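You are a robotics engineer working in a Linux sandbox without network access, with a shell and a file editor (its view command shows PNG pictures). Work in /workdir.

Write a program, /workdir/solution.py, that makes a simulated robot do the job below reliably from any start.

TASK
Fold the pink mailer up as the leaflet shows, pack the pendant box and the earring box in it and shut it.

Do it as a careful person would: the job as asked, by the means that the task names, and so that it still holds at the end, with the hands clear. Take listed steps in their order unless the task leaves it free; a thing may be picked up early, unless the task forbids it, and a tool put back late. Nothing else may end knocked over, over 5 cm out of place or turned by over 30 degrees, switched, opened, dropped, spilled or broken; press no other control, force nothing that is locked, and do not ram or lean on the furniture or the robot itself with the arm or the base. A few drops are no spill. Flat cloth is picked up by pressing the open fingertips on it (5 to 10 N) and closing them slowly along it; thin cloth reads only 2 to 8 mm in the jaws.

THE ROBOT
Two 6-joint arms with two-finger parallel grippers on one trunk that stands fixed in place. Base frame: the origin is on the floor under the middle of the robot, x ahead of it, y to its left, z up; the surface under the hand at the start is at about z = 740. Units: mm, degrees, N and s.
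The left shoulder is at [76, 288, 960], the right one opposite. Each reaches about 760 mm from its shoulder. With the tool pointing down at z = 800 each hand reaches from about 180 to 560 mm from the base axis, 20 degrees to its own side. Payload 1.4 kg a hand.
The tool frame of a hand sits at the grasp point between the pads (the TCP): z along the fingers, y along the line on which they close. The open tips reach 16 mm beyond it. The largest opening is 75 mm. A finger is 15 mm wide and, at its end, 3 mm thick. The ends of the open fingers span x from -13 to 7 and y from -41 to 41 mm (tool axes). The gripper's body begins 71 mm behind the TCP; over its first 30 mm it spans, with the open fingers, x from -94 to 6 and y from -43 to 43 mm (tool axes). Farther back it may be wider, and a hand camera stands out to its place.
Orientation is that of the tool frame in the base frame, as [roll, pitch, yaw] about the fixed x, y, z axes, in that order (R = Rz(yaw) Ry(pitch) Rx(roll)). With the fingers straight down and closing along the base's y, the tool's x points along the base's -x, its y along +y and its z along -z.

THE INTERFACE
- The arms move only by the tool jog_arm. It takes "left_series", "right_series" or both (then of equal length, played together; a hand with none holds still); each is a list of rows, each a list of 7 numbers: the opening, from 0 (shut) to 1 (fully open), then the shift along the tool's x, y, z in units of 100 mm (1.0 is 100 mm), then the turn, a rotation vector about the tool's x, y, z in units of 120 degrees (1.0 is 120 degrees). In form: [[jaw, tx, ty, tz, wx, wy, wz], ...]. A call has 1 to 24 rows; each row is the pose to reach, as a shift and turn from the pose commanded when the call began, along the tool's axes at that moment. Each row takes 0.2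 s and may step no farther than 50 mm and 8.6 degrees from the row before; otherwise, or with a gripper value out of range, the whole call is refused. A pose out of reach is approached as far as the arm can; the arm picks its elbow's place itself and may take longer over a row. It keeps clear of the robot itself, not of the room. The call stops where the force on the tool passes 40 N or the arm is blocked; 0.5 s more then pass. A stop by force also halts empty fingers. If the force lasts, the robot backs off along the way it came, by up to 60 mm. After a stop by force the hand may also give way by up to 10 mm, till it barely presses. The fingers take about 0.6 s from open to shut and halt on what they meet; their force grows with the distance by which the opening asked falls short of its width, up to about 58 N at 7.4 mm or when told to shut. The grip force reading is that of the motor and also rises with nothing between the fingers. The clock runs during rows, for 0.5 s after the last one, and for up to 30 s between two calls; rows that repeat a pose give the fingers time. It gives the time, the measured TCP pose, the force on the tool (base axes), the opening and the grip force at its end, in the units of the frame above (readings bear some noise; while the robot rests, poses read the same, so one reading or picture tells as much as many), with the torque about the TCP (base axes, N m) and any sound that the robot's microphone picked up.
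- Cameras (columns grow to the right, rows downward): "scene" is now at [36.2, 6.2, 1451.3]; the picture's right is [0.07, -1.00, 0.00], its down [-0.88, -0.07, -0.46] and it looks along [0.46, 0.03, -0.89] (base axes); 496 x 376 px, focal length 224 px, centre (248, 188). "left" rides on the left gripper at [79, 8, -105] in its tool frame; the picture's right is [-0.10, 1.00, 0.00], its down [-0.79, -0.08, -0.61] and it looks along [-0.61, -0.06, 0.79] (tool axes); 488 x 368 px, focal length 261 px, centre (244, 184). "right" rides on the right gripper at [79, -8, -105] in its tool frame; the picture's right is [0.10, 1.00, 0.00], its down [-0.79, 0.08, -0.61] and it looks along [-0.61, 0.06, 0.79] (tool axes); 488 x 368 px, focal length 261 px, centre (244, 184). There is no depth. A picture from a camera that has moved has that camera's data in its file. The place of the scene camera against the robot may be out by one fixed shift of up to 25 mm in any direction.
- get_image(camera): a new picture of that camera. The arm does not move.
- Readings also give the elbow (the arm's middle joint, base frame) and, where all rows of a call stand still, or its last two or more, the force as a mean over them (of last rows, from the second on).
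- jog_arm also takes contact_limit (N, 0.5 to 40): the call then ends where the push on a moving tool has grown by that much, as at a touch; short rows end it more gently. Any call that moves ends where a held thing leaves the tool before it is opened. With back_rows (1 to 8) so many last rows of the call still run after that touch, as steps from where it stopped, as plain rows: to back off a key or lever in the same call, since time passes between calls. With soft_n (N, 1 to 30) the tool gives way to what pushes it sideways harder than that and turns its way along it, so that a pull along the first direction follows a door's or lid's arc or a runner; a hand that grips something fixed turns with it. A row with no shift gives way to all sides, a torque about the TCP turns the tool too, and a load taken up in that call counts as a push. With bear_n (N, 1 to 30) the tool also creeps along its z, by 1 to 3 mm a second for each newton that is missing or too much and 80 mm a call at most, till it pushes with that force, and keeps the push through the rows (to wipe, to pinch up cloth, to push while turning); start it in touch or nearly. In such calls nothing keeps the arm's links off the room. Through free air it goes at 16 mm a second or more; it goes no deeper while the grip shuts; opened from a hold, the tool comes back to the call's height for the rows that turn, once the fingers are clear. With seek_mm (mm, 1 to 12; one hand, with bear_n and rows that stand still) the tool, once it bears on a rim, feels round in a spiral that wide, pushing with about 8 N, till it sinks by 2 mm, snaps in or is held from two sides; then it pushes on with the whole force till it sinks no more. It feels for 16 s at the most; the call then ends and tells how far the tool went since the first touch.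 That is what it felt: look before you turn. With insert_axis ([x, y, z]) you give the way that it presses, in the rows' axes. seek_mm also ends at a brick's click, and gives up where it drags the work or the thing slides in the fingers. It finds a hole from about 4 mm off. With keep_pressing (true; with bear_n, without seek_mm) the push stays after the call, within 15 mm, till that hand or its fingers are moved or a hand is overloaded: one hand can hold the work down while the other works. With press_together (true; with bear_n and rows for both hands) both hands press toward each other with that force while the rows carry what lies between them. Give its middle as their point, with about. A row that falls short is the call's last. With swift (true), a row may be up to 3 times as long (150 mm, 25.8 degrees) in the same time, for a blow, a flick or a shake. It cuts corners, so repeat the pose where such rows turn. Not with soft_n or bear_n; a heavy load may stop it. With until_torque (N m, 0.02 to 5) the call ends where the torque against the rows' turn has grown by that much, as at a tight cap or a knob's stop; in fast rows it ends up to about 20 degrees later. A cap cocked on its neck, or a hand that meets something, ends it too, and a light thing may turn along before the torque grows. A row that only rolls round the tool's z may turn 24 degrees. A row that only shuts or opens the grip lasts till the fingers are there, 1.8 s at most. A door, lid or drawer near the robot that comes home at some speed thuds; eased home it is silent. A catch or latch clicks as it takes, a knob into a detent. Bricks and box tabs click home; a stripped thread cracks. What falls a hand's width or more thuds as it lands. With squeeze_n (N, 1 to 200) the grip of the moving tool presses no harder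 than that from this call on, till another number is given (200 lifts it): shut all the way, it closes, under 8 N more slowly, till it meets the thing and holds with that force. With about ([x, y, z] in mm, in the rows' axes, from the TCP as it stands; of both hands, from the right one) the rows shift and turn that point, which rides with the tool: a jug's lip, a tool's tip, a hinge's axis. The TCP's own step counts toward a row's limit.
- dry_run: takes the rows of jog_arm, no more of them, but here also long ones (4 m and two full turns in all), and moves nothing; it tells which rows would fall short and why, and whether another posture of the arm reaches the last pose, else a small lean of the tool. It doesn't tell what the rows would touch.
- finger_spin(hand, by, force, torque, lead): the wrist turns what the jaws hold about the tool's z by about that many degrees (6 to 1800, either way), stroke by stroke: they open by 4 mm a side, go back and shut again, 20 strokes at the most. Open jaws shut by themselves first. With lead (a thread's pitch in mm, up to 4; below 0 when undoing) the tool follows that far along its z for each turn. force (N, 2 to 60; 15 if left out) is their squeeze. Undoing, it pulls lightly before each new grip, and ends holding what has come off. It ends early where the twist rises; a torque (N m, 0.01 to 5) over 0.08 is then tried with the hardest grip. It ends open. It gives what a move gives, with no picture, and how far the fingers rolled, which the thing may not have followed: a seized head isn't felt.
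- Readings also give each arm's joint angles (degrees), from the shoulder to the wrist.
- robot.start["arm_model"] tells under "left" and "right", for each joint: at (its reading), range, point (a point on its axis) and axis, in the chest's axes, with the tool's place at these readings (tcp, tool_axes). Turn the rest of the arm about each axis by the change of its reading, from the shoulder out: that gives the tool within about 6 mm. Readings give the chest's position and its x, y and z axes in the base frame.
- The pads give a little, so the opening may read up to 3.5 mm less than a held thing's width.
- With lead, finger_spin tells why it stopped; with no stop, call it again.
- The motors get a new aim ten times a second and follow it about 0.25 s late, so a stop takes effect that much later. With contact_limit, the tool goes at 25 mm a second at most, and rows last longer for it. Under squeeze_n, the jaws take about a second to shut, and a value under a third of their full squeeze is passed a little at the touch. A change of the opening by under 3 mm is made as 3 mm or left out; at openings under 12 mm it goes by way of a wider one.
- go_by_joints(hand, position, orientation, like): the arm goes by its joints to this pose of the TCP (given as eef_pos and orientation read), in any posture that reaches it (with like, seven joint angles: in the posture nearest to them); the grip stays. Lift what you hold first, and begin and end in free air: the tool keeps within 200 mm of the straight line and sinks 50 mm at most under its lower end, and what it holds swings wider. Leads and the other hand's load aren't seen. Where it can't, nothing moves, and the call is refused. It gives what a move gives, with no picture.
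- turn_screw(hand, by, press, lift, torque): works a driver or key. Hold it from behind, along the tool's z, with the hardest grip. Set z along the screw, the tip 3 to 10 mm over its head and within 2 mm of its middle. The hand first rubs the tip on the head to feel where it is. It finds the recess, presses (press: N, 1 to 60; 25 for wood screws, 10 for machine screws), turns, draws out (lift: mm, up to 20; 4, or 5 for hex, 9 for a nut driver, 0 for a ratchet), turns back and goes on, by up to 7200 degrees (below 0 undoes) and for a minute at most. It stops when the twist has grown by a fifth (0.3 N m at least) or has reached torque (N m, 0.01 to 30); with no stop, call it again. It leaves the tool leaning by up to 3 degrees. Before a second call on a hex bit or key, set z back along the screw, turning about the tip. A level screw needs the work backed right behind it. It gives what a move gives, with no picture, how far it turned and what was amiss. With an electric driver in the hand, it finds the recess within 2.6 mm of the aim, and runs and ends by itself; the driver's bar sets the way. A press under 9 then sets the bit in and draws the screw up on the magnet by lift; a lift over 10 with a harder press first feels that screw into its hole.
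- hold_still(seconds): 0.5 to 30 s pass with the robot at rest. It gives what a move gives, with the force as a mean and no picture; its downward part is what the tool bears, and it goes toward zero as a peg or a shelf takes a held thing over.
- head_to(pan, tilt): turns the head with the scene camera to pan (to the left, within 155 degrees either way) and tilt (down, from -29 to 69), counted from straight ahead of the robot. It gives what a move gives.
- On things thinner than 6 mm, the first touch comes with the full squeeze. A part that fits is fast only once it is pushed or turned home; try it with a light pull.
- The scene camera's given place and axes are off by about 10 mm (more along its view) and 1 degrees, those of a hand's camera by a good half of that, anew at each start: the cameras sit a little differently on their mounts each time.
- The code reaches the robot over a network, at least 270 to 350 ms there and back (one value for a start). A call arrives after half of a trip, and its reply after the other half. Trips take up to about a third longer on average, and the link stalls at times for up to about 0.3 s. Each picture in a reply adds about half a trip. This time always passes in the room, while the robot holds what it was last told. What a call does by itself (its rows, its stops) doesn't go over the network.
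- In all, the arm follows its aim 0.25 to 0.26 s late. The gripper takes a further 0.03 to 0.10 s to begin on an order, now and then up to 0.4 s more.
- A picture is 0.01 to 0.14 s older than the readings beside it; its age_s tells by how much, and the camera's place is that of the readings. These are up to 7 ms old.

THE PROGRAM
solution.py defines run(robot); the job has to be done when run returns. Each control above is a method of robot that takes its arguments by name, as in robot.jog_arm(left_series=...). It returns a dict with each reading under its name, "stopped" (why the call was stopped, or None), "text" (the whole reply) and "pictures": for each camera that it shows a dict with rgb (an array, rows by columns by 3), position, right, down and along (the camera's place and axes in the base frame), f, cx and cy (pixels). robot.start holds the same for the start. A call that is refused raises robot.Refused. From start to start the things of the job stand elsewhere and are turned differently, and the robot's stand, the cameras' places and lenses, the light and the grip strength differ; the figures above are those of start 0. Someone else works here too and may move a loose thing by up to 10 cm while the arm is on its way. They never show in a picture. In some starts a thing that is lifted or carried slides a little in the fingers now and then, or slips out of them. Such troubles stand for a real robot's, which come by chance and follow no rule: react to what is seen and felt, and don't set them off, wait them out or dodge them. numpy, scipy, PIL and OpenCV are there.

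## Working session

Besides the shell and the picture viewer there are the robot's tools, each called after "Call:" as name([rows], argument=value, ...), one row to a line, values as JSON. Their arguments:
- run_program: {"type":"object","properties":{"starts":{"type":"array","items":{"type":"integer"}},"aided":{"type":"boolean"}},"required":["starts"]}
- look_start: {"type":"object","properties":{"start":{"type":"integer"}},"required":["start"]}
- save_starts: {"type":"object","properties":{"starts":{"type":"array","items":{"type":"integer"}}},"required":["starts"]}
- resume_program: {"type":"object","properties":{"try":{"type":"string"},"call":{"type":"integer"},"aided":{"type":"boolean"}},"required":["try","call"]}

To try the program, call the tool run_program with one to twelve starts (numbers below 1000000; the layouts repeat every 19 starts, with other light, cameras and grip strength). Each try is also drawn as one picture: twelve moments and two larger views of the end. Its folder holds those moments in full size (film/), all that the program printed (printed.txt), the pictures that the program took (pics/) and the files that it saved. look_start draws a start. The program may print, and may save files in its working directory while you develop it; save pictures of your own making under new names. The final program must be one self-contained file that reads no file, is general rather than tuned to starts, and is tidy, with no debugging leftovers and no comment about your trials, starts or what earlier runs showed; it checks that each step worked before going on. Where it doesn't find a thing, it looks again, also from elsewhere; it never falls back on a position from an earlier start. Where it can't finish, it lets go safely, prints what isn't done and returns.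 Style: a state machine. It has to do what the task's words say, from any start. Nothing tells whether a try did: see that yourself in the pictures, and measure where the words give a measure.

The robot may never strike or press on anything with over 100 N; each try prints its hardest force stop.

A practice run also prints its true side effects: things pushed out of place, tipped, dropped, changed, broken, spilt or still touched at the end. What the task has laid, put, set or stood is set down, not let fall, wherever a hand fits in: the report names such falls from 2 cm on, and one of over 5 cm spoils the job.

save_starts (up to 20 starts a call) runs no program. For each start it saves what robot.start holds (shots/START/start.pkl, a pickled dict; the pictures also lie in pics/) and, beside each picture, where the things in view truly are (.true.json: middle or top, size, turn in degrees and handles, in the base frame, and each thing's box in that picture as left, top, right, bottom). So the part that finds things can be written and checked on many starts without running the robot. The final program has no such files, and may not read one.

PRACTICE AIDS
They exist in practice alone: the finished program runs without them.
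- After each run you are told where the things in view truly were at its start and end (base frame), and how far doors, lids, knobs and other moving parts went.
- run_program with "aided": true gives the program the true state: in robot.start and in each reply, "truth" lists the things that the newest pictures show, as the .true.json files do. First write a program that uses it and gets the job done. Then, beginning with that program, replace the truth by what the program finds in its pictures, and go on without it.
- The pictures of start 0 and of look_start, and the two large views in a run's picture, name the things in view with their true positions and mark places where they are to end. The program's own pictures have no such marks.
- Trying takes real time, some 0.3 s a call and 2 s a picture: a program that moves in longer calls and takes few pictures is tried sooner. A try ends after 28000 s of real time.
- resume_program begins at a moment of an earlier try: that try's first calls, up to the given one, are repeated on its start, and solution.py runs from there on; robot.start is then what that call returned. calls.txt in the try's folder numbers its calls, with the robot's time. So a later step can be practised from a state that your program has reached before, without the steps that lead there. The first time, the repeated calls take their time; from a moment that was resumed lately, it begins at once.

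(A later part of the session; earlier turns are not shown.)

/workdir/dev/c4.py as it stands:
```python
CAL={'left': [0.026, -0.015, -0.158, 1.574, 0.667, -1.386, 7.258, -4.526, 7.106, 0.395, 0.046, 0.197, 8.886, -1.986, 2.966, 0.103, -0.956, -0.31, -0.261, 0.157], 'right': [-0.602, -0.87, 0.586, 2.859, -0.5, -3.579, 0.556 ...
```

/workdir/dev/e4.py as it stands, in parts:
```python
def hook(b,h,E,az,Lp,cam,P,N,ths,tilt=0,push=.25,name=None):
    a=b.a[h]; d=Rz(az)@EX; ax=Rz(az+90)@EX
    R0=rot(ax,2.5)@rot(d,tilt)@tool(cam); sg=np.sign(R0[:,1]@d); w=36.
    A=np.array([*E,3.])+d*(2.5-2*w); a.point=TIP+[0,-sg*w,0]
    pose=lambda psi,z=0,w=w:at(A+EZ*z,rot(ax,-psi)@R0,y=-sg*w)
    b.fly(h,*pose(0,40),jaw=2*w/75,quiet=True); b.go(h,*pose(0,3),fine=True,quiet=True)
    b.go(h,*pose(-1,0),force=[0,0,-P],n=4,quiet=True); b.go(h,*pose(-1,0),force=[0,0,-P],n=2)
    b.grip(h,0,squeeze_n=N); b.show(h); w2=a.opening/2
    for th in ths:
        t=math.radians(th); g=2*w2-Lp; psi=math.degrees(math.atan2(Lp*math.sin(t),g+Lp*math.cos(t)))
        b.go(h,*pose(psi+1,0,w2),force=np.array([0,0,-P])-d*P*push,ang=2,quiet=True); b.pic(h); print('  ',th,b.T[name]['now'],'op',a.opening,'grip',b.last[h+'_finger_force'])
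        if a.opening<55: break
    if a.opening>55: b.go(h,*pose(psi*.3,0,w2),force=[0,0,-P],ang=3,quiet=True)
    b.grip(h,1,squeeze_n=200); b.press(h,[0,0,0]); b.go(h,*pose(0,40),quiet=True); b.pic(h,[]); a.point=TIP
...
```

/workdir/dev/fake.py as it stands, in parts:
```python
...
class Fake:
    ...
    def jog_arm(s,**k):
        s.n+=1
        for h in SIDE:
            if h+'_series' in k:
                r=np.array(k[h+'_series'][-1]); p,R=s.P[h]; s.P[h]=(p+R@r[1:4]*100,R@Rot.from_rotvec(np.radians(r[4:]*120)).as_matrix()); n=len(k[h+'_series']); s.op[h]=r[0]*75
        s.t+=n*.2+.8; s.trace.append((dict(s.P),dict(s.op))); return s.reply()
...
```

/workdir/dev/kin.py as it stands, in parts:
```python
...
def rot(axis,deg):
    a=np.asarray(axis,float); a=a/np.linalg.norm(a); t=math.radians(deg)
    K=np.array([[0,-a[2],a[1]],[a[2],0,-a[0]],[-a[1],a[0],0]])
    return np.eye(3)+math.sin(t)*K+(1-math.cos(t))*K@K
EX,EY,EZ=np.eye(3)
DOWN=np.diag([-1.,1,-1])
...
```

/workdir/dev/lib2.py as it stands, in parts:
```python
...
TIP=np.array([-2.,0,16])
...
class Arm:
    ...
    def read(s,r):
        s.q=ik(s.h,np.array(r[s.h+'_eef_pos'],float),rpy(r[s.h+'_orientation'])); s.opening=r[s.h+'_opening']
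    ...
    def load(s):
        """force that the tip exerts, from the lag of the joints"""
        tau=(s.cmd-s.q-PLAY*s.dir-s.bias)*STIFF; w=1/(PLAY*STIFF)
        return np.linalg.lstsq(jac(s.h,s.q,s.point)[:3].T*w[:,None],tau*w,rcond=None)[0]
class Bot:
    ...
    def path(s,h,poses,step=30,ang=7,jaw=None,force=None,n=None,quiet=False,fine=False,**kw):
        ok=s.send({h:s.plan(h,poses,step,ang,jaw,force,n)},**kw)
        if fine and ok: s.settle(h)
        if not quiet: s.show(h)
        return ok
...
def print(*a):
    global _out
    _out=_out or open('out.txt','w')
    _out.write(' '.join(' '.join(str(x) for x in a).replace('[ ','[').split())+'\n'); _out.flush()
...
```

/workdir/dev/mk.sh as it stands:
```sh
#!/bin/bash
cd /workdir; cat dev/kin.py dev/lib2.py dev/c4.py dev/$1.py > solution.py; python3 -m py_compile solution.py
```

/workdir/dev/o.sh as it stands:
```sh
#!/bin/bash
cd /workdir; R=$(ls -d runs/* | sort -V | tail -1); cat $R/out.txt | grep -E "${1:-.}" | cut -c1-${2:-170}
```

```bash
cd /workdir && sed -i "s/s.op\[h\]=r\[0\]\*75/s.sq=k.get('squeeze_n',getattr(s,'sq',200)); s.op[h]=r[0]*75 if s.sq==200 or r[0]>0 else 69/" dev/fake.py; python3 dev/fake.py 2>&1 | grep -A1 -E 'in exp$|Error:|fake ok '
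```

```text
  File "/workdir/solution.py", line 230, in exp
    hook(b,L,(180,131.3),90,54,180,16,7,(8,14,20,26,32),tilt=-15,name='left lid wing')
--
RuntimeError: unreachable left [180.   97.8  41.4]
```

```bash
cd /workdir && sed -i "s/tilt=-15,name='left lid/tilt=-35,name='left lid/" dev/e4.py; dev/mk.sh e4;  python3 dev/fake.py 2>&1 | grep -A1 -E 'in exp$|Error:|fake ok '; python3 -c "
import sys; sys.path.insert(0,'dev')
from kin import *
print(rot(EY,-35)@DOWN)"
```

```text
  File "/workdir/solution.py", line 230, in exp
    hook(b,L,(180,131.3),90,54,180,16,7,(8,14,20,26,32),tilt=-35,name='left lid wing')
--
KeyError: 'left lid wing'
[[-0.81915204  0.          0.57357644]
 [ 0.          1.          0.        ]
 [-0.57357644  0.         -0.81915204]]
```

```bash
cd /workdir && python3 - <<'E'
s=open('dev/e4.py').read()
s=s.replace("b.T[name]['now']","b.T.get(name,{}).get('now')").replace("a.point=TIP+[0,-sg*w,0]","cx=7 if R0[2,0]<-.05 else -4 if R0[2,0]>.05 else 0; a.point=TIP+[cx,-sg*w,0]").replace("rot(ax,-psi)@R0,y=-sg*w)","rot(ax,-psi)@R0,cx,-sg*w)")
open('dev/e4.py','w').write(s)
E
dev/mk.sh e4;  python3 dev/fake.py 2>&1 | grep -A1 -E 'in exp$|Error:|fake ok '
```

```text
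  File "/workdir/solution.py", line 230, in exp
    hook(b,L,(180,131.3),90,54,180,16,7,(8,14,20,26,32),tilt=-35,name='left lid wing')
--
RuntimeError: unreachable left None
```

Call:
run_program(starts=[4], aided=true)

```text
start 4: the program crashed; ended at 93 s after 55 calls; force stops 0; side effects: mailer left dust is still touched; picture: runs/020_start4/film.png
truly, at the start (base frame, mm): pink mailer middle [424.0, -25.0, 741.0], turned -105.0 degrees; pendant box middle [517.0, -282.0, 757.0], turned -56.0 degrees; pink mailer inside top [428.0, -26.0, 743.0], turned -105.0 degrees; earring box middle [430.0, -341.0, 757.0], turned -56.0 degrees; pink mailer left inner wall middle [472.0, 158.0, 741.0], turned to 0.0 degrees (shut 90.0, open 0.0); pink mailer left front ear middle [370.0, 101.0, 741.0], turned to -0.0 degrees (shut 90.0, open 0.0); pink mailer left wall top middle [463.0, 125.0, 741.0], turned to 0.0 degrees (shut 90.0, open 0.0); pink mailer left outer wall middle [454.0, 91.0, 741.0], turned to -0.0 degrees (shut 90.0, open 0.0); order board middle [476.0, -310.0, 744.0], turned -56.0 degrees; pink mailer right inner wall middle [376.0, -208.0, 741.0], turned to 0.0 degrees (shut 90.0, open 0.0); pink mailer right wall top middle [384.0, -175.0, 741.0], turned to 0.0 degrees (shut 90.0, open 0.0); pink mailer front wall middle [341.0, -3.0, 741.0], turned to 0.0 degrees (shut 90.0, open 0.0)
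truly, at the end (base frame, mm): pink mailer middle [422.0, -49.0, 742.0], turned -106.0 degrees; pendant box middle [517.0, -282.0, 757.0], turned -56.0 degrees; pink mailer inside top [426.0, -50.0, 743.0], turned -106.0 degrees; earring box middle [430.0, -341.0, 757.0], turned -56.0 degrees; pink mailer left lid wing middle [612.0, 1.0, 741.0], turned to -0.0 degrees (shut 90.0, open 0.0); pink mailer left back ear middle [532.0, 33.0, 742.0], turned to 0.1 degrees (shut 90.0, open 0.0); pink mailer lid middle [585.0, -95.0, 742.0], turned to 0.0 degrees (shut 90.0, open 0.0); pink mailer tuck flap middle [662.0, -117.0, 742.0], turned to 0.2 degrees (shut 90.0, open 0.0); pink mailer back wall middle [504.0, -72.0, 742.0], turned to -0.0 degrees (shut 90.0, open 0.0); pink mailer left outer wall middle [454.0, 67.0, 742.0], turned to 0.0 degrees (shut 90.0, open 0.0); pink mailer right inner wall middle [370.0, -231.0, 742.0], turned to -0.0 degrees (shut 90.0, open 0.0); pink mailer left wall top middle [464.0, 100.0, 742.0], turned to -0.0 degrees (shut 90.0, open 0.0); pink mailer left inner wall middle [473.0, 133.0, 742.0], turned to -0.0 degrees (shut 90.0, open 0.0); pink mailer right wall top middle [379.0, -198.0, 742.0], turned to -0.0 degrees (shut 90.0, open 0.0); pink mailer right outer wall middle [389.0, -164.0, 742.0], turned to 0.0 degrees (shut 90.0, open 0.0); pink mailer right front ear middle [311.0, -131.0, 745.0], turned to 0.0 degrees (shut 90.0, open 0.0)
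truly, parts that move: pink mailer left inner wall turns from 90 (shut) to 0 (open) degrees: 0 at the start, 0 to 0 on the way, -0 at the end; pink mailer left front ear turns from 90 (shut) to 0 (open) degrees: -0 at the start, -0 to 15.4 on the way, 4.3 at the end; pink mailer left wall top turns from 90 (shut) to 0 (open) degrees: 0 at the start, 0 to 0 on the way, -0 at the end; pink mailer left outer wall turns from 90 (shut) to 0 (open) degrees: -0 at the start, -0 to 0.7 on the way, 0 at the end; pink mailer right inner wall turns from 90 (shut) to 0 (open) degrees: 0 at the start, 0 to 0 on the way, -0 at the end; pink mailer right wall top turns from 90 (shut) to 0 (open) degrees: 0 at the start, 0 to 0 on the way, -0 at the end; pink mailer front wall turns from 90 (shut) to 0 (open) degrees: 0 at the start, 0 to 25.3 on the way, 6.2 at the end; pink mailer left back ear turns from 90 (shut) to 0 (open) degrees: 0 at the start, 0 to 0.1 on the way, 0.1 at the end
Traceback (most recent call last):
  File "solution.py", line 206, in run
    try: exp(b)
         ~~~^^^
  File "solution.py", line 230, in exp
    hook(b,L,(180,131.3),90,54,180,16,7,(8,14,20,26,32),tilt=-35,name='left lid wing')
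    ~~~~^^^^^^^^^^^^^^^^^^^^^^^^^^^^^^^^^^^^^^^^^^^^^^^^^^^^^^^^^^^^^^^^^^^^^^^^^^^^^^
  File "solution.py", line 220, in hook
    b.go(h,*pose(psi+1,0,w2),force=np.array([0,0,-P])-d*P*push,ang=2,quiet=True); b.pic(h); print('  ',th,b.T.get(name,{}).get('now'),'op',a.opening,'grip',b.last[h+'_finger_force'])
    ~~~~^^^^^^^^^^^^^^^^^^^^^^^^^^^^^^^^^^^^^^^^^^^^^^^^^^^^^^^^^^^^^^^^^^^^^^^^
  File "solution.py", line 160, in go
    def go(s,h,p,R=None,**kw): return s.path(h,[(p,R)],**kw)
                                      ~~~~~~^^^^^^^^^^^^^^^^
  File "solution.py", line 156, in path
    ok=s.send({h:s.plan(h,poses,step,ang,jaw,force,n)},**kw)
                 ~~~~~~^^^^^^^^^^^^^^^^^^^^^^^^^^^^^^
  File "solution.py", line 154, in plan
    return s.rows(h,[a.joints(*w) for w in W],jaw,force)
           ~~~~~~^^^^^^^^^^^^^^^^^^^^^^^^^^^^^^^^^^^^^^^
  File "solution.py", line 143, in rows
    if q is None or (q<LO+1).any() or (q>HI-1).any(): raise RuntimeError(f'unreachable {h} {q}')
                                                      ^^^^^^^^^^^^^^^^^^^^^^^^^^^^^^^^^^^^^^^^^^
RuntimeError: unreachable left None
```

```bash
cd /workdir && dev/o.sh | sed 's/ rot \[[^]]*\]//; s/ F \[.*//; s/(array.*//; s/left //g; s/truth//; s/front //g; s/$/;/' | tr -d '\n' | sed 's/[0-9]* [lr] aim/\n&/g'
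```

```text
17 r aim [-83.6 -40. 0.8] err [-6.4 -1.5 -4.1] load [-0.1 -0.1 -24.4];
23 r aim [-83.6 -40. 0.8] err [-4.9 -1.8 -4. ] load [-0.4 0. -23.6];5 6.3 op 66.6 grip 9.1;10 11.6 op 66.3 grip 7.5;14 15.6 op 66.3 grip 6.4;18 18.1 op 61.2 grip 12.0;22 21.3 op 61.2 grip 10.8;26 25.3 op 60.9 grip 10.1;
39 r aim [-81.1 -40. 5.8] err [-3.9 -3.5 3.1] load [0.9 0.5 -0.6]; {'wall': 7.3} ;
53 l aim [-78. 101.4 0.8] err [-0.5 3.1 -1.5] load [ 0.1 0.1 -12.8];
59 l aim [-78. 101.4 0.8] err [-0.8 3.2 -1.4] load [ 0. 0.1 -12.9];8 9.8 op 66.0 grip 4.8;14 15.3 op 62.6 grip 4.9;20 4.3 op 26.5 grip 0.0;
71 l aim [-78. 97.7 10.9] err [-0.7 -3. 1.5] load [0.3 0.4 -1. ]; {'ear': 4.3, 'wall': 6.2} ;STOP stopped in row 5 (hand): the arm was blocked (hand on something outside); the commanded pose is now the measured one;STOP stopped in row 4 (hand): the arm was blocked (hand on something outside); the commanded pose is now the measured one;
87 l aim [184.9 96.8 6.1] err [0. 0. 0.] load [-0.9 0.4 1.1];
92 l aim [184.9 96.8 6.1] err [2.1 3.9 2. ] load [-0.3 -0.4 0.3];
```

```bash
cd /workdir; ls; ls dev; wc -l dev/*.py; cat dev/kin.py; cat dev/mk.sh dev/o.sh dev/last.sh
```

```text
__pycache__
dev
pics
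runs
shots
solution.py
start0
v
bundle.py
c4.py
cal4.py
e1.py
e2.py
e3.py
e4.py
err.py
fake.py
fing.py
flatfit.py
kin.py
last.sh
ld.py
lib0.py
lib1.py
lib2.py
mk.sh
mont.py
o.sh
rect.py
runs
shots
tab.py
top.py
top2.py
trk.py
v
   30 dev/bundle.py
    1 dev/c4.py
   18 dev/cal4.py
   22 dev/e1.py
   28 dev/e2.py
   29 dev/e3.py
   41 dev/e4.py
   30 dev/err.py
   23 dev/fake.py
   14 dev/fing.py
   75 dev/flatfit.py
   49 dev/kin.py
    9 dev/ld.py
   35 dev/lib0.py
   61 dev/lib1.py
  159 dev/lib2.py
   13 dev/mont.py
   21 dev/rect.py
    7 dev/tab.py
   17 dev/top.py
   17 dev/top2.py
   14 dev/trk.py
  713 total
import math
import numpy as np
from scipy.spatial.transform import Rotation as Rot
def rpy(o): return Rot.from_euler('xyz',o,degrees=True).as_matrix()
def rot(axis,deg):
    a=np.asarray(axis,float); a=a/np.linalg.norm(a); t=math.radians(deg)
    K=np.array([[0,-a[2],a[1]],[a[2],0,-a[0]],[-a[1],a[0],0]])
    return np.eye(3)+math.sin(t)*K+(1-math.cos(t))*K@K
EX,EY,EZ=np.eye(3)
DOWN=np.diag([-1.,1,-1])
def Rx(a): return rot(EX,a)
def Ry(a): return rot(EY,a)
def Rz(a): return rot(EZ,a)
SIDE={'left':1,'right':-1}
LO=np.array([-148,-88,2,-88,2,-118.]); HI=np.array([173,118,175,88,178,118.])
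UPPER,FORE,FORE_OFF,LINK4=264.0,252.24,13.755,73.95
WRIST=np.array([-44.,0,-166.3])
def fk(h,q,full=False):
    s=SIDE[h]; az=math.radians(-s*q[0]); r=np.array([math.cos(az),math.sin(az),0]); n=np.cross(EZ,r)
    d=lambda a: r*math.sin(math.radians(a))+EZ*math.cos(math.radians(a))
    sh=np.array([60,300.*s,960])+20*r; el=sh+UPPER*d(q[1]); j4=el+FORE*d(q[1]+q[2]-FORE_OFF)
    z=d(q[1]+q[2]+q[3]); w=j4+LINK4*z; er=np.cross(z,n)
    R=rot(er,s*(q[4]-90))@np.column_stack([-er,n,z])@Rz(-s*q[5])
    p=w-R@WRIST
    return (p,R,sh,el,j4,w,er) if full else (p,R)
def ik(h,p,R):
    s=SIDE[h]; w=p+R@WRIST-[60,300.*s,960]
    az=math.atan2(w[1],w[0]); r=np.array([math.cos(az),math.sin(az),0]); n=np.array([-r[1],r[0],0])
    tz=R[:,2]; z=tz-n*(tz@n); z=z/np.linalg.norm(z); er=np.cross(z,n)
    a5=math.degrees(math.atan2(np.cross(z,tz)@er,z@tz))
    M=(rot(er,a5)@np.column_stack([-er,n,z])).T@R
    q6=-s*math.degrees(math.atan2(M[1,0],M[0,0]))
    j=w-LINK4*z-20*r; a,b=j@r,j[2]; L=math.hypot(a,b)
    c=(L*L-UPPER**2-FORE**2)/(2*UPPER*FORE)
    if abs(c)>1: return None
    e=math.acos(c)
    q2=math.degrees(math.atan2(a,b)-math.atan2(FORE*math.sin(e),UPPER+FORE*c)); q3=math.degrees(e)+FORE_OFF
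    q4=(math.degrees(math.atan2(z@r,z[2]))-q2-q3+180)%360-180
    return np.array([-s*math.degrees(az),q2,q3,q4,90+s*a5,q6])
def margin(h,p,R):
    q=ik(h,p,R)
    if q is None: return -99.
    return float(min((q-LO).min(),(HI-q).min(),q[2]-FORE_OFF-8))
def jac(h,q,point=None):
    p,R,sh,el,j4,w,er=fk(h,q,True); s=SIDE[h]
    p=p if point is None else p+R@point
    az=math.radians(-s*q[0]); n=np.array([-math.sin(az),math.cos(az),0])
    ax=[-s*EZ,n,n,n,s*er,-s*R[:,2]]; at=[np.array([60,300.*s,0]),sh,el,j4,w,w]
    return np.array([np.r_[np.cross(a,p-c)/1000,a] for a,c in zip(ax,at)]).T
#!/bin/bash
cd /workdir; cat dev/kin.py dev/lib2.py dev/c4.py dev/$1.py > solution.py; python3 -m py_compile solution.py
#!/bin/bash
cd /workdir; R=$(ls -d runs/* | sort -V | tail -1); cat $R/out.txt | grep -E "${1:-.}" | cut -c1-${2:-170}
#!/bin/bash
# usage: last.sh [sed range of pics] [cols] [scale]
cd /workdir; R=$(ls -d runs/* | sort -V | tail -1); echo $R
python3 dev/mont.py v/a.png ${2:-4} ${3:-1} $(ls $R/pics/*.png | sort -V | sed -n "${1:-4,15p}")
```

```bash
cd /workdir; cat dev/lib2.py; cat dev/c4.py; cat dev/fake.py
```

```text
import pickle, time
np.set_printoptions(precision=1,suppress=True,linewidth=200)
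TIP=np.array([-2.,0,16])
TABLE=740.
def rvec(R): return np.degrees(Rot.from_matrix(R).as_rotvec())
def rmat(v): return Rot.from_rotvec(np.radians(v)).as_matrix()
def interp(a,b,step=40,ang=8):
    rv=rvec(a[1].T@b[1])
    n=int(max(1,np.ceil(np.linalg.norm(b[0]-a[0])/step-1e-6),np.ceil(np.linalg.norm(rv)/ang-1e-6)))
    return [(a[0]+(b[0]-a[0])*k/n,a[1]@rmat(rv*k/n)) for k in range(1,n+1)]
def grav(h,q):
    p,R,sh,el,j4,w,er=fk(h,q,True); s=SIDE[h]; az=math.radians(-s*q[0]); n=np.array([-math.sin(az),math.cos(az),0])
    ax=[-s*EZ,n,n,n,s*er,-s*R[:,2]]; at=[sh,sh,el,j4,w,w]
    m=np.array([1.3,.9,.45,.4,.55]); c=np.array([(sh+el)/2,(el+j4)/2,(j4+w)/2,w+R[:,2]*30,w+R[:,2]*90+R[:,0]*10])
    out=np.zeros(6)
    for j in range(1,6):
        d=m[j-1:]@(c[j-1:]-at[j])*9.81/1000; out[j]=-d[1]*ax[j][0]+d[0]*ax[j][1]
    return out
STIFF=np.radians([80,80,80,10,10,10.])
PLAY=np.array([.15,.42,.35,.28,.25,.28])
FLEX=np.array([.07,.07,.07,.8,.8,.8])
PIVOT=np.array([400.,0,TABLE])
class Arm:
    def __init__(s,h,start):
        s.h=h; s.x=np.zeros(20); s.read(start); s.cmd=s.q.copy(); s.aim=s.q.copy(); s.dir=np.zeros(6); s.bias=np.zeros(6)
        s.jaw=min(1,max(0,start[h+'_opening']/75)); s.force=np.zeros(3); s.point=TIP
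        if h in start.get('pictures',{}): s.set_mount(start['pictures'][h])
        s.goal=s.pose()
    def set_mount(s,p):
        t,T=fk(s.h,s.q); s.mc=T.T@(np.array(p['position'])-t); s.mR=T.T@Rot.from_matrix(np.column_stack([p['right'],p['down'],p['along']])).as_matrix()
    def read(s,r):
        s.q=ik(s.h,np.array(r[s.h+'_eef_pos'],float),rpy(r[s.h+'_orientation'])); s.opening=r[s.h+'_opening']
    def tcp(s,q,x=None,tau=0):
        x=s.x if x is None else x
        t,T=fk(s.h,q+x[:6]+FLEX*(1+np.repeat(x[18:20],3))*(grav(s.h,q)+tau)); B=rmat(x[15:18])
        return PIVOT+B@(t-PIVOT)+x[12:15],B@T
    def pose(s,q=None):
        t,T=s.tcp(s.q if q is None else q); return t+T@TIP,T
    def camera(s,q=None,x=None):
        x=s.x if x is None else x
        t,T=s.tcp(s.q if q is None else q,x); return t+T@(s.mc+x[6:9]),T@rmat(x[9:12])@s.mR
    def joints(s,p,R):
        B=rmat(s.x[15:18]); q=ik(s.h,PIVOT+B.T@(p-R@TIP-PIVOT-s.x[12:15]),B.T@R)
        if q is None: return None
        q=q-s.x[:6]; return q-FLEX*(1+np.repeat(s.x[18:20],3))*grav(s.h,q)
    def load(s):
        """force that the tip exerts, from the lag of the joints"""
        tau=(s.cmd-s.q-PLAY*s.dir-s.bias)*STIFF; w=1/(PLAY*STIFF)
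        return np.linalg.lstsq(jac(s.h,s.q,s.point)[:3].T*w[:,None],tau*w,rcond=None)[0]
class Bot:
    def __init__(s,robot):
        s.r=robot; s.last=robot.start; s.log=[]; s.T={}
        s.a={h:Arm(h,robot.start) for h in SIDE}
        s.note(robot.start); s.M=np.eye(3); s.c=np.zeros(3)
    def note(s,r):
        for t in r.get('truth') or []: s.T[t['name'].replace('pink mailer ','')]=t
    def frame(s):
        m=s.T['pink mailer']; s.M=Rz(m['yaw']+90); s.c=np.array([*m['centre'][:2],TABLE])
    def W(s,p,R): return s.c+s.M@np.array(p,float), s.M@R
    def L(s,p): return s.M.T@(p-s.c)
    def send(s,Q,**kw):
        """Q: hand -> list of (joint command, jaw)"""
        n=max(len(v) for v in Q.values()); Q={h:v+[v[-1]]*(n-len(v)) for h,v in Q.items()}
        P={h:[] for h in Q}; prev={h:(s.a[h].cmd,s.a[h].jaw) for h in Q}
        for k in range(n):
            m=1
            for h in Q:
                a,b=fk(h,prev[h][0]),fk(h,Q[h][k][0])
                m=max(m,int(np.linalg.norm(a[0]-b[0])/46)+1,int(np.linalg.norm(rvec(a[1].T@b[1]))/8.2)+1)
            for h in Q:
                P[h]+=[(prev[h][0]+(Q[h][k][0]-prev[h][0])*(i+1)/m,Q[h][k][1]) for i in range(m)]; prev[h]=Q[h][k]
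        n=len(P[h])
        for i in range(0,n,24):
            args={}
            for h in P:
                p0,R0=fk(h,s.a[h].cmd); rows=[]
                for q,jaw in P[h][i:i+24]:
                    p,R=fk(h,q); rows.append([float(v) for v in (jaw,*(R0.T@(p-p0)/100),*(rvec(R0.T@R)/120))])
                args[h+'_series']=rows; s.a[h].cmd=q; s.a[h].jaw=jaw
            s.last=s.r.jog_arm(**args,**kw)
            for a in s.a.values(): a.read(s.last)
            s.log.append(('jog',{h:(a.q,a.cmd,a.aim,a.dir.copy(),a.bias.copy(),a.opening) for h,a in s.a.items()},s.last['time']))
            tx=[l for l in s.last['text'].split('\n') if l.split(':')[0] not in s.last and not l.startswith('stops so') and 'allow a turn' not in l]
            if tx: print('TEXT',tx)
            if s.last['stopped']:
                print('STOP',s.last['stopped'])
                for a in s.a.values(): a.cmd=a.q.copy(); a.aim=a.q.copy(); a.goal=a.pose(); a.force=np.zeros(3)
                return False
            if 'short' in s.last['text']: raise RuntimeError([l for l in s.last['text'].split('\n') if 'short' in l])
        return True
    def rows(s,h,qs,jaw=None,force=None):
        a=s.a[h]; f0=a.force; f1=f0 if force is None else s.M@np.array(force,float); out=[]; j0=a.jaw
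            if q is None or (q<LO+1).any() or (q>HI-1).any(): raise RuntimeError(f'unreachable {h} {q}')
            a.dir=np.clip(a.dir+(q-a.aim)/.1,-1,1); a.aim=q; t=(k+1)/len(qs)
            tau=jac(h,q,a.point)[:3].T@(f0+(f1-f0)*t)
            out.append((q+PLAY*a.dir+a.bias+tau*(1/STIFF+FLEX),j0 if jaw is None else jaw[0]+(jaw[1]-jaw[0])*t if isinstance(jaw,tuple) else jaw))
        a.force=f1
        return out
    def plan(s,h,poses,step=30,ang=7,jaw=None,force=None,n=None):
        a=s.a[h]; W=[]
        for p,R in poses:
            b=s.W(p,s.M.T@a.goal[1] if R is None else R); W+=interp(a.goal,b,step,ang); a.goal=b
        if n: W+=[W[-1]]*(n-len(W))
        return s.rows(h,[a.joints(*w) for w in W],jaw,force)
    def path(s,h,poses,step=30,ang=7,jaw=None,force=None,n=None,quiet=False,fine=False,**kw):
        ok=s.send({h:s.plan(h,poses,step,ang,jaw,force,n)},**kw)
        if fine and ok: s.settle(h)
        if not quiet: s.show(h)
        return ok
    def go(s,h,p,R=None,**kw): return s.path(h,[(p,R)],**kw)
    def press(s,h,force,n=4,**kw):
        ok=s.send({h:s.rows(h,[s.a[h].aim]*n,force=force)},**kw); s.show(h); return ok
    def grip(s,h,jaw,n=1,**kw):
        ok=s.send({h:[(s.a[h].cmd,jaw)]*n},**kw); return ok
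    def fly(s,h,p,R,jaw=None,fine=False,quiet=False):
        a=s.a[h]; a.goal=s.W(p,R); q0=a.aim; q1=a.joints(*a.goal)
        if q1 is None: raise RuntimeError(f'unreachable {h} {p}')
        n=int(np.abs(q1-q0).max()/5)+2; t=(np.arange(n)+1)/n; t=t*t*(3-2*t)*.5+t*.5
        ok=s.send({h:s.rows(h,[q0+(q1-q0)*k for k in t],jaw,[0,0,0])})
        if fine and ok: s.settle(h)
        if not quiet: s.show(h)
    def settle(s,h,tol=.6):
        a=s.a[h]
        for k in range(5):
            if np.linalg.norm(a.pose()[0]-a.goal[0])<tol: break
            e=a.aim-a.q; use=np.abs(e)>.04
            a.bias=a.bias+e*use*.9; a.dir=np.where(use,np.clip(a.dir+np.sign(e)*1.5,-1,1),a.dir)
            s.send({h:s.rows(h,[a.aim])})
        s.nset=k
    def show(s,h):
        a=s.a[h]; p,R=a.pose()
        print(f"{s.last['time']:.0f}",h[0],'aim',s.L(a.goal[0]),'err',s.M.T@(p-a.goal[0]),'rot',s.M.T@rvec(R@a.goal[1].T),'load',s.M.T@a.load(),'F',s.M.T@s.last[h+'_ft_force'],'op',a.opening,getattr(s,'nset','')); s.nset=''
    def pic(s,c,show=None):
        r=s.r.get_image(camera=c); s.note(r)
        s.log.append((c,r['pictures'][c],{h:(a.q,a.opening) for h,a in s.a.items()},r.get('truth'),s.last['time']))
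        if show is not None:
            now={t['name'].replace('pink mailer ',''):t for t in r.get('truth') or []}
            print('   truth',{k:t['now'] for k,t in now.items() if 'now' in t and (abs(t['now'])>.5 or k in show)},*[(s.L(np.array(t['centre'])),t['yaw'],t['tilt']) for k,t in now.items() if k=='pink mailer'])
        return r
    def save(s): pickle.dump(s.log,open('log.pkl','wb'))
def tool(cam,lean=0,az=0):
    """cam: azimuth of the camera side when upright; the wrist leans by lean toward azimuth az"""
    return rot(Rz(az+90)@EX,lean)@Rz(cam-180)@DOWN
_out=None
def print(*a):
    global _out
    _out=_out or open('out.txt','w')
    _out.write(' '.join(' '.join(str(x) for x in a).replace('[ ','[').split())+'\n'); _out.flush()
def at(p,R,x=0,y=0): return np.array(p,float)-R@[x,y,0],R
def run(robot):
    b=Bot(robot)
    if 'pink mailer' in b.T: b.frame()
    for h in SIDE: b.a[h].x=np.array(CAL[h])
    b.a['left'].x[14]-=1.2; b.a['right'].x[14]+=1.2
    for h in SIDE: b.a[h].goal=b.a[h].pose()
    try: exp(b)
    finally: b.save()
L,Rr='left','right'
CAL={'left': [0.026, -0.015, -0.158, 1.574, 0.667, -1.386, 7.258, -4.526, 7.106, 0.395, 0.046, 0.197, 8.886, -1.986, 2.966, 0.103, -0.956, -0.31, -0.261, 0.157], 'right': [-0.602, -0.87, 0.586, 2.859, -0.5, -3.579, 0.556, 0.367, -8.063, 0.547, 0.534, -0.172, 15.964, 4.28, -0.81, -0.122, -1.104, 0.003, 0.032, -0.127]}
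import sys,pickle,json,os,runpy,numpy as np
sys.path.insert(0,'/workdir/dev')
from kin import *
class Fake:
    class Refused(Exception): pass
    def __init__(s,n):
        s.start=pickle.load(open(f'/workdir/shots/{n}/start.pkl','rb')); s.truth=[]
        for c in ('scene','left','right'): s.truth+=json.load(open(f'/workdir/shots/{n}/pics/000_{c}.true.json'))['things']
        s.start['truth']=s.truth; s.P={h:(np.array(s.start[h+'_eef_pos']),rpy(s.start[h+'_orientation'])) for h in SIDE}; s.t=0; s.n=0; s.op={h:75 for h in SIDE}; s.trace=[]
    def reply(s):
        r=dict(s.start,time=s.t,stopped=None,text='')
        for h,(p,R) in s.P.items(): r[h+'_eef_pos']=list(p); r[h+'_orientation']=list(Rot.from_matrix(R).as_euler('xyz',degrees=True)); r[h+'_opening']=s.op[h]
        return r
    def jog_arm(s,**k):
        s.n+=1
        for h in SIDE:
            if h+'_series' in k:
                r=np.array(k[h+'_series'][-1]); p,R=s.P[h]; s.P[h]=(p+R@r[1:4]*100,R@Rot.from_rotvec(np.radians(r[4:]*120)).as_matrix()); n=len(k[h+'_series']); s.sq=k.get('squeeze_n',getattr(s,'sq',200)); s.op[h]=r[0]*75 if s.sq==200 or r[0]>0 else 69
        s.t+=n*.2+.8; s.trace.append((dict(s.P),dict(s.op))); return s.reply()
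    def hold_still(s,seconds): s.t+=seconds; return s.reply()
    def get_image(s,camera): return dict(pictures=s.start['pictures'],truth=s.truth)
if __name__=='__main__':
    os.chdir('/tmp'); f=Fake(int(sys.argv[1]) if len(sys.argv)>1 else 4); runpy.run_path('/workdir/solution.py')['run'](f); print('fake ok',f.n,'calls',round(f.t),'s')
```

```bash
cd /workdir; cat dev/e4.py; cat dev/e3.py
```

```text
def hook(b,h,E,az,Lp,cam,P,N,ths,tilt=0,push=.25,name=None):
    a=b.a[h]; d=Rz(az)@EX; ax=Rz(az+90)@EX
    R0=rot(ax,2.5)@rot(d,tilt)@tool(cam); sg=np.sign(R0[:,1]@d); w=36.
    A=np.array([*E,3.])+d*(2.5-2*w); cx=7 if R0[2,0]<-.05 else -4 if R0[2,0]>.05 else 0; a.point=TIP+[cx,-sg*w,0]
    pose=lambda psi,z=0,w=w:at(A+EZ*z,rot(ax,-psi)@R0,cx,-sg*w)
    b.fly(h,*pose(0,40),jaw=2*w/75,quiet=True); b.go(h,*pose(0,3),fine=True,quiet=True)
    b.go(h,*pose(-1,0),force=[0,0,-P],n=4,quiet=True); b.go(h,*pose(-1,0),force=[0,0,-P],n=2)
    b.grip(h,0,squeeze_n=N); b.show(h); w2=a.opening/2
    for th in ths:
        t=math.radians(th); g=2*w2-Lp; psi=math.degrees(math.atan2(Lp*math.sin(t),g+Lp*math.cos(t)))
        b.go(h,*pose(psi+1,0,w2),force=np.array([0,0,-P])-d*P*push,ang=2,quiet=True); b.pic(h); print('  ',th,b.T.get(name,{}).get('now'),'op',a.opening,'grip',b.last[h+'_finger_force'])
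        if a.opening<55: break
    if a.opening>55: b.go(h,*pose(psi*.3,0,w2),force=[0,0,-P],ang=3,quiet=True)
    b.grip(h,1,squeeze_n=200); b.press(h,[0,0,0]); b.go(h,*pose(0,40),quiet=True); b.pic(h,[]); a.point=TIP
def exp(b):
    X=-78; n='left front ear'
    b.fly(L,[-30,250,150],tool(180,20,90),jaw=0,quiet=True)
    hook(b,Rr,(-117.2,-40),180,63.2,270,24,10,(5,10,14,18,22,26),name='front wall')
    b.fly(Rr,[-30,-250,150],tool(180,20,-90),jaw=0,quiet=True)
    hook(b,L,(X,135),90,50.5,180,14,5,(8,14,20,26,32),name=n)
    hook(b,L,(180,131.3),90,54,180,16,7,(8,14,20,26,32),tilt=-35,name='left lid wing')
    b.fly(L,[X,170,80],tool(180,12,90),jaw=0,quiet=True)
    b.fly(Rr,[-30,-60,30],tool(180,25,-90),jaw=0,quiet=True)
    b.go(Rr,[-30,-60,3],fine=True,quiet=True); b.press(Rr,[0,0,-15])
    R=tool(180,42,90); w=.3*37.5
    b.go(L,*at([X,145,5],R,y=w),jaw=.3,fine=True)
    b.go(L,*at([X,138,1.5],R,y=w),step=2,force=[0,0,-1])
    b.go(L,*at([X,118,1.5],R,y=w),step=2,force=[0,-2,-1]);b.pic(L,[])
    b.go(L,*at([X,112,25],R,y=w),step=3,force=[0,0,0]);b.pic(L,[])
    b.go(L,*at([X,150,10],R,y=w),step=4,quiet=True);b.pic(L,[]); b.grip(L,0)
    pt=lambda t,r,d:[X,84.5+r*math.cos(t)+d*math.sin(t),max(2,1.5+r*math.sin(t)-d*math.cos(t))]
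    for th,wait in ((160,0),(170,0),(180,0),(180,8)):
        t0=math.radians(b.T[n]['now']); R=tool(180,40,90)
        b.go(L,pt(t0,56,12),R,quiet=True)
        b.path(L,[(pt(t,max(38,min(46,46-(t-t0)*40)),3.5),tool(180,min(40,100-t*28),90)) for t in np.linspace(t0,math.radians(th),14)],force=[0,0,0],quiet=True); b.pic(L,[])
        if wait: b.press(L,[0,0,-5]); b.r.hold_still(seconds=wait); b.pic(L,[]); b.press(L,[0,0,0])
        b.path(L,[(pt(t,40,6),tool(180,min(40,100-t*28),90)) for t in np.linspace(math.radians(th),1.1,12)],quiet=True); b.pic(L,[])
    b.go(L,[X,110,70],quiet=True); b.go(L,[X,60,70],tool(180,0,0),quiet=True); b.go(L,[X,60,35],quiet=True)
    for th in (75,60,40,20,3):
        b.path(L,[(pt(t,38,-4),None) for t in np.linspace(2,math.radians(th),10)],quiet=True); b.pic(L,[])
        b.path(L,[(pt(t,38,-4),None) for t in np.linspace(math.radians(th),2,10)],quiet=True); b.pic(L,[])
def exp(b):
    X=-78; n='left front ear'
    b.fly(L,[X,150,100],tool(180,12,90),jaw=0,quiet=True)
    b.fly(Rr,[-30,-50,30],tool(180,20,-90),jaw=0,quiet=True)
    b.go(Rr,[-30,-50,3],fine=True,quiet=True); b.press(Rr,[0,0,-20])
    R=tool(180,10,90); N=5
    b.go(L,[X,142,4],R,fine=True)
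    b.go(L,[X,139,0],step=2,force=[0,0,-3])
    b.go(L,[X,137,0],step=.5,force=[0,-N,-3]); b.pic(L,[])
    for th in (3,7,12,18):
        t=math.radians(th); k=N*min(1,(45-th)/22); T=min(1,th/12)*1.4
        b.go(L,[X,84.5+52.5*math.cos(t),52.5*math.sin(t)],force=[0,-k*math.cos(t)-T*math.sin(t),T*math.cos(t)-k*math.sin(t)]); b.pic(L,[])
    b.go(L,[X,137,6],step=3,force=[0,0,0])
    b.go(L,[X,155,10],step=5); b.pic(L,[])
    R=tool(180,42,90); w=.3*37.5
    b.go(L,*at([X,145,5],R,y=w),jaw=.3,fine=True)
    b.go(L,*at([X,138,1.5],R,y=w),step=2,force=[0,0,-1]);b.pic(L,[])
    b.go(L,*at([X,122,1.5],R,y=w),step=2,force=[0,-2,-1]);b.pic(L,[])
    b.go(L,*at([X,118,18],R,y=w),step=2,force=[0,0,0]);b.pic(L,[])
    b.go(L,*at([X,150,10],R,y=w),step=4);b.pic(L,[]); b.grip(L,0)
    for th,wait in ((45,0),(45,0),(45,10),(60,0),(75,0),(90,0),(90,10),(105,0),(120,0),(135,0),(150,0)):
        t0=math.radians(b.T[n]['now']); R=tool(180,40,90)
        pt=lambda t,r,d:[X,84.5+r*math.cos(t)+d*math.sin(t),max(2,1.5+r*math.sin(t)-d*math.cos(t))]
        b.go(L,pt(t0,56,12),R,quiet=True)
        b.path(L,[(pt(t,max(38,min(46,46-(t-t0)*40)),3.5),R) for t in np.linspace(t0,math.radians(th),8)],force=[0,0,0],quiet=True); b.pic(L,[])
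        if wait: b.r.hold_still(seconds=wait); b.pic(L,[])
        b.path(L,[(pt(t,40,5),R) for t in np.linspace(math.radians(th),max(.3,math.radians(th-70)),10)],quiet=True); b.pic(L,[])
        if wait: b.r.hold_still(seconds=wait); b.pic(L,[])
        print()
```

View /workdir/start0/pics/000_scene.png

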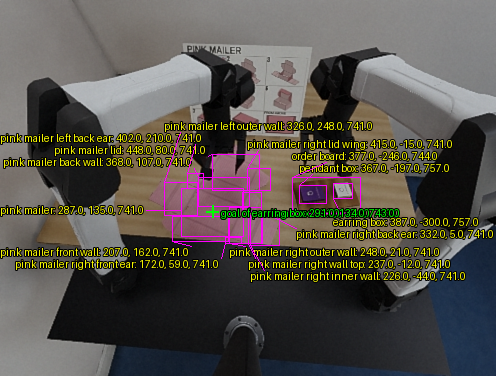

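```bash
cd /workdir; ls v runs; cat dev/top2.py; cat shots/4/pics/000_scene.true.json | python3 -c "
import json,sys
d=json.load(sys.stdin)
print({k:v for k,v in d.items() if k!='things'})
for t in d['things']: print(t)
" | cut -c1-330
```

```text
runs:
002_start1
003_start4
004_start4
005_start4
006_start4
007_start4
008_start4
009_start4
010_start4
011_start4
012_start4
013_start4
014_start4
015_start4
016_start4
017_start4
018_start4
019_start4
020_start4

v:
a.png
b.png
fit11.pkl
fit11b.pkl
mosaic.png
from flatfit import *
import json
ims=[]
for n in range(19):
    st=pickle.load(open(f'shots/{n}/start.pkl','rb')); p=st['pictures']['scene']; c,R=cam(p)
    X,Y=np.meshgrid(np.arange(1000,100,-3.),np.arange(600,-570,-3.),indexing='ij')
    u=proj(np.stack([X,Y,X*0+740],-1),c,R,p).astype('f4'); im=cv2.remap(p['rgb'],u[...,0],u[...,1],cv2.INTER_LINEAR)
    T={t['name']:t for k in ('scene','left','right') for t in json.load(open(f'shots/{n}/pics/000_{k}.true.json'))['things']}
    px=lambda P:np.round(np.c_[(600-P[:,1])/3,(1000-P[:,0])/3]).astype(int)
    m=T['pink mailer']; M=Rz(m['yaw']+90)[:2,:2]; H=np.array([q for c_ in HALF[:8] for q in c_]); H=np.r_[H,H[::-1]*[1,-1]]
    cv2.polylines(im,[px(H@M.T+m['centre'][:2])],True,(255,0,255))
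    o=T.get('order board')
    if o: cv2.polylines(im,[px(np.array([[55,105],[55,-105],[-55,-105],[-55,105]])@Rz(o['yaw'])[:2,:2].T+o['centre'][:2])],True,(0,255,0))
    for g in (200,400,600,800): cv2.line(im,(0,(1000-g)//3),(8,(1000-g)//3),(255,255,0))
    cv2.drawMarker(im,(200,200),(255,255,0),0,8); cv2.putText(im,str(n),(10,20),0,.7,(255,255,0),2); ims.append(im)
ims.append(im*0)
cv2.imwrite('v/a.png',np.vstack([np.hstack(ims[i:i+5]) for i in range(0,20,5)])[...,::-1])
{'time_s': 0.0}
{'name': 'pink mailer', 'centre': [424.0, -25.0, 741.0], 'size': [176.0, 108.0, 3.0], 'yaw': -105.0, 'tilt': 0, 'foot_top_z': [740.0, 743.0], 'box': [190, 170, 249, 205]}
{'name': 'pendant box', 'centre': [517.0, -282.0, 757.0], 'size': [52.0, 76.0, 18.0], 'yaw': -56.0, 'tilt': 0, 'foot_top_z': [748.0, 766.0], 'box': [277, 138, 304, 162]}
{'name': 'pink mailer inside', 'top': [428.0, -26.0, 743.0], 'size': [132.0, 81.0], 'yaw': -105.0}
{'name': 'earring box', 'centre': [430.0, -341.0, 757.0], 'size': [48.0, 48.0, 18.0], 'yaw': -56.0, 'tilt': 0, 'foot_top_z': [748.0, 766.0], 'box': [304, 159, 325, 178]}
{'name': 'pink mailer left inner wall', 'centre': [472.0, 158.0, 741.0], 'handles': [[478.0, 180.0, 741.0]], 'moves': 'turns', 'axis': [0.97, -0.25, 0.0], 'pivot': [464.0, 128.0, 741.0], 'now': 0.0, 'shut_open': [90.0, 0.0], 'box': [149, 169, 175, 198]}
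{'name': 'pink mailer left front ear', 'centre': [370.0, 101.0, 741.0], 'handles': [[378.0, 118.0, 741.0]], 'moves': 'turns', 'axis': [0.97, -0.25, 0.0], 'pivot': [362.0, 79.0, 741.0], 'now': -0.0, 'shut_open': [90.0, 0.0], 'box': [172, 200, 191, 219]}
{'name': 'pink mailer left wall top', 'centre': [463.0, 125.0, 741.0], 'moves': 'turns', 'axis': [0.97, -0.25, 0.0], 'pivot': [462.0, 121.0, 741.0], 'now': 0.0, 'shut_open': [90.0, 0.0], 'box': [168, 170, 177, 198]}
{'name': 'pink mailer left outer wall', 'centre': [454.0, 91.0, 741.0], 'moves': 'turns', 'axis': [0.97, -0.25, 0.0], 'pivot': [446.0, 60.0, 741.0], 'now': -0.0, 'shut_open': [90.0, 0.0], 'box': [170, 169, 196, 201]}
{'name': 'order board', 'centre': [476.0, -310.0, 744.0], 'size': [110.0, 210.0, 8.0], 'yaw': -56.0, 'tilt': 0, 'foot_top_z': [740.0, 748.0], 'box': [268, 134, 335, 191]}
{'name': 'pink mailer right inner wall', 'centre': [376.0, -208.0, 741.0], 'handles': [[370.0, -231.0, 741.0]], 'moves': 'turns', 'axis': [-0.97, 0.25, 0.0], 'pivot': [384.0, -178.0, 741.0], 'now': 0.0, 'shut_open': [90.0, 0.0], 'box': [269, 177, 289, 206]}
{'name': 'pink mailer right wall top', 'centre': [384.0, -175.0, 741.0], 'moves': 'turns', 'axis': [-0.97, 0.25, 0.0], 'pivot': [385.0, -171.0, 741.0], 'now': 0.0, 'shut_open': [90.0, 0.0], 'box': [267, 177, 270, 205]}
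{'name': 'pink mailer front wall', 'centre': [341.0, -3.0, 741.0], 'moves': 'turns', 'axis': [0.25, 0.97, 0.0], 'pivot': [372.0, -11.0, 741.0], 'now': 0.0, 'shut_open': [90.0, 0.0], 'box': [187, 200, 245, 224]}
```

```bash
cd /workdir; python3 dev/top2.py && python3 -c "
import cv2
im=cv2.imread('v/a.png'); print(im.shape)"; ls runs/020_start4 runs/020_start4/film | head -40; ls pics | head
```

```text
(1200, 1950, 3)
runs/020_start4:
calls.txt
film
film.png
log.pkl
out.txt
pics
printed.txt
solution.py

runs/020_start4/film:
00_0s.png
01_8s.png
02_23s.png
03_28s.png
04_34s.png
05_46s.png
06_52s.png
07_67s.png
08_73s.png
09_79s.png
10_93s.png
11_93s.png
```

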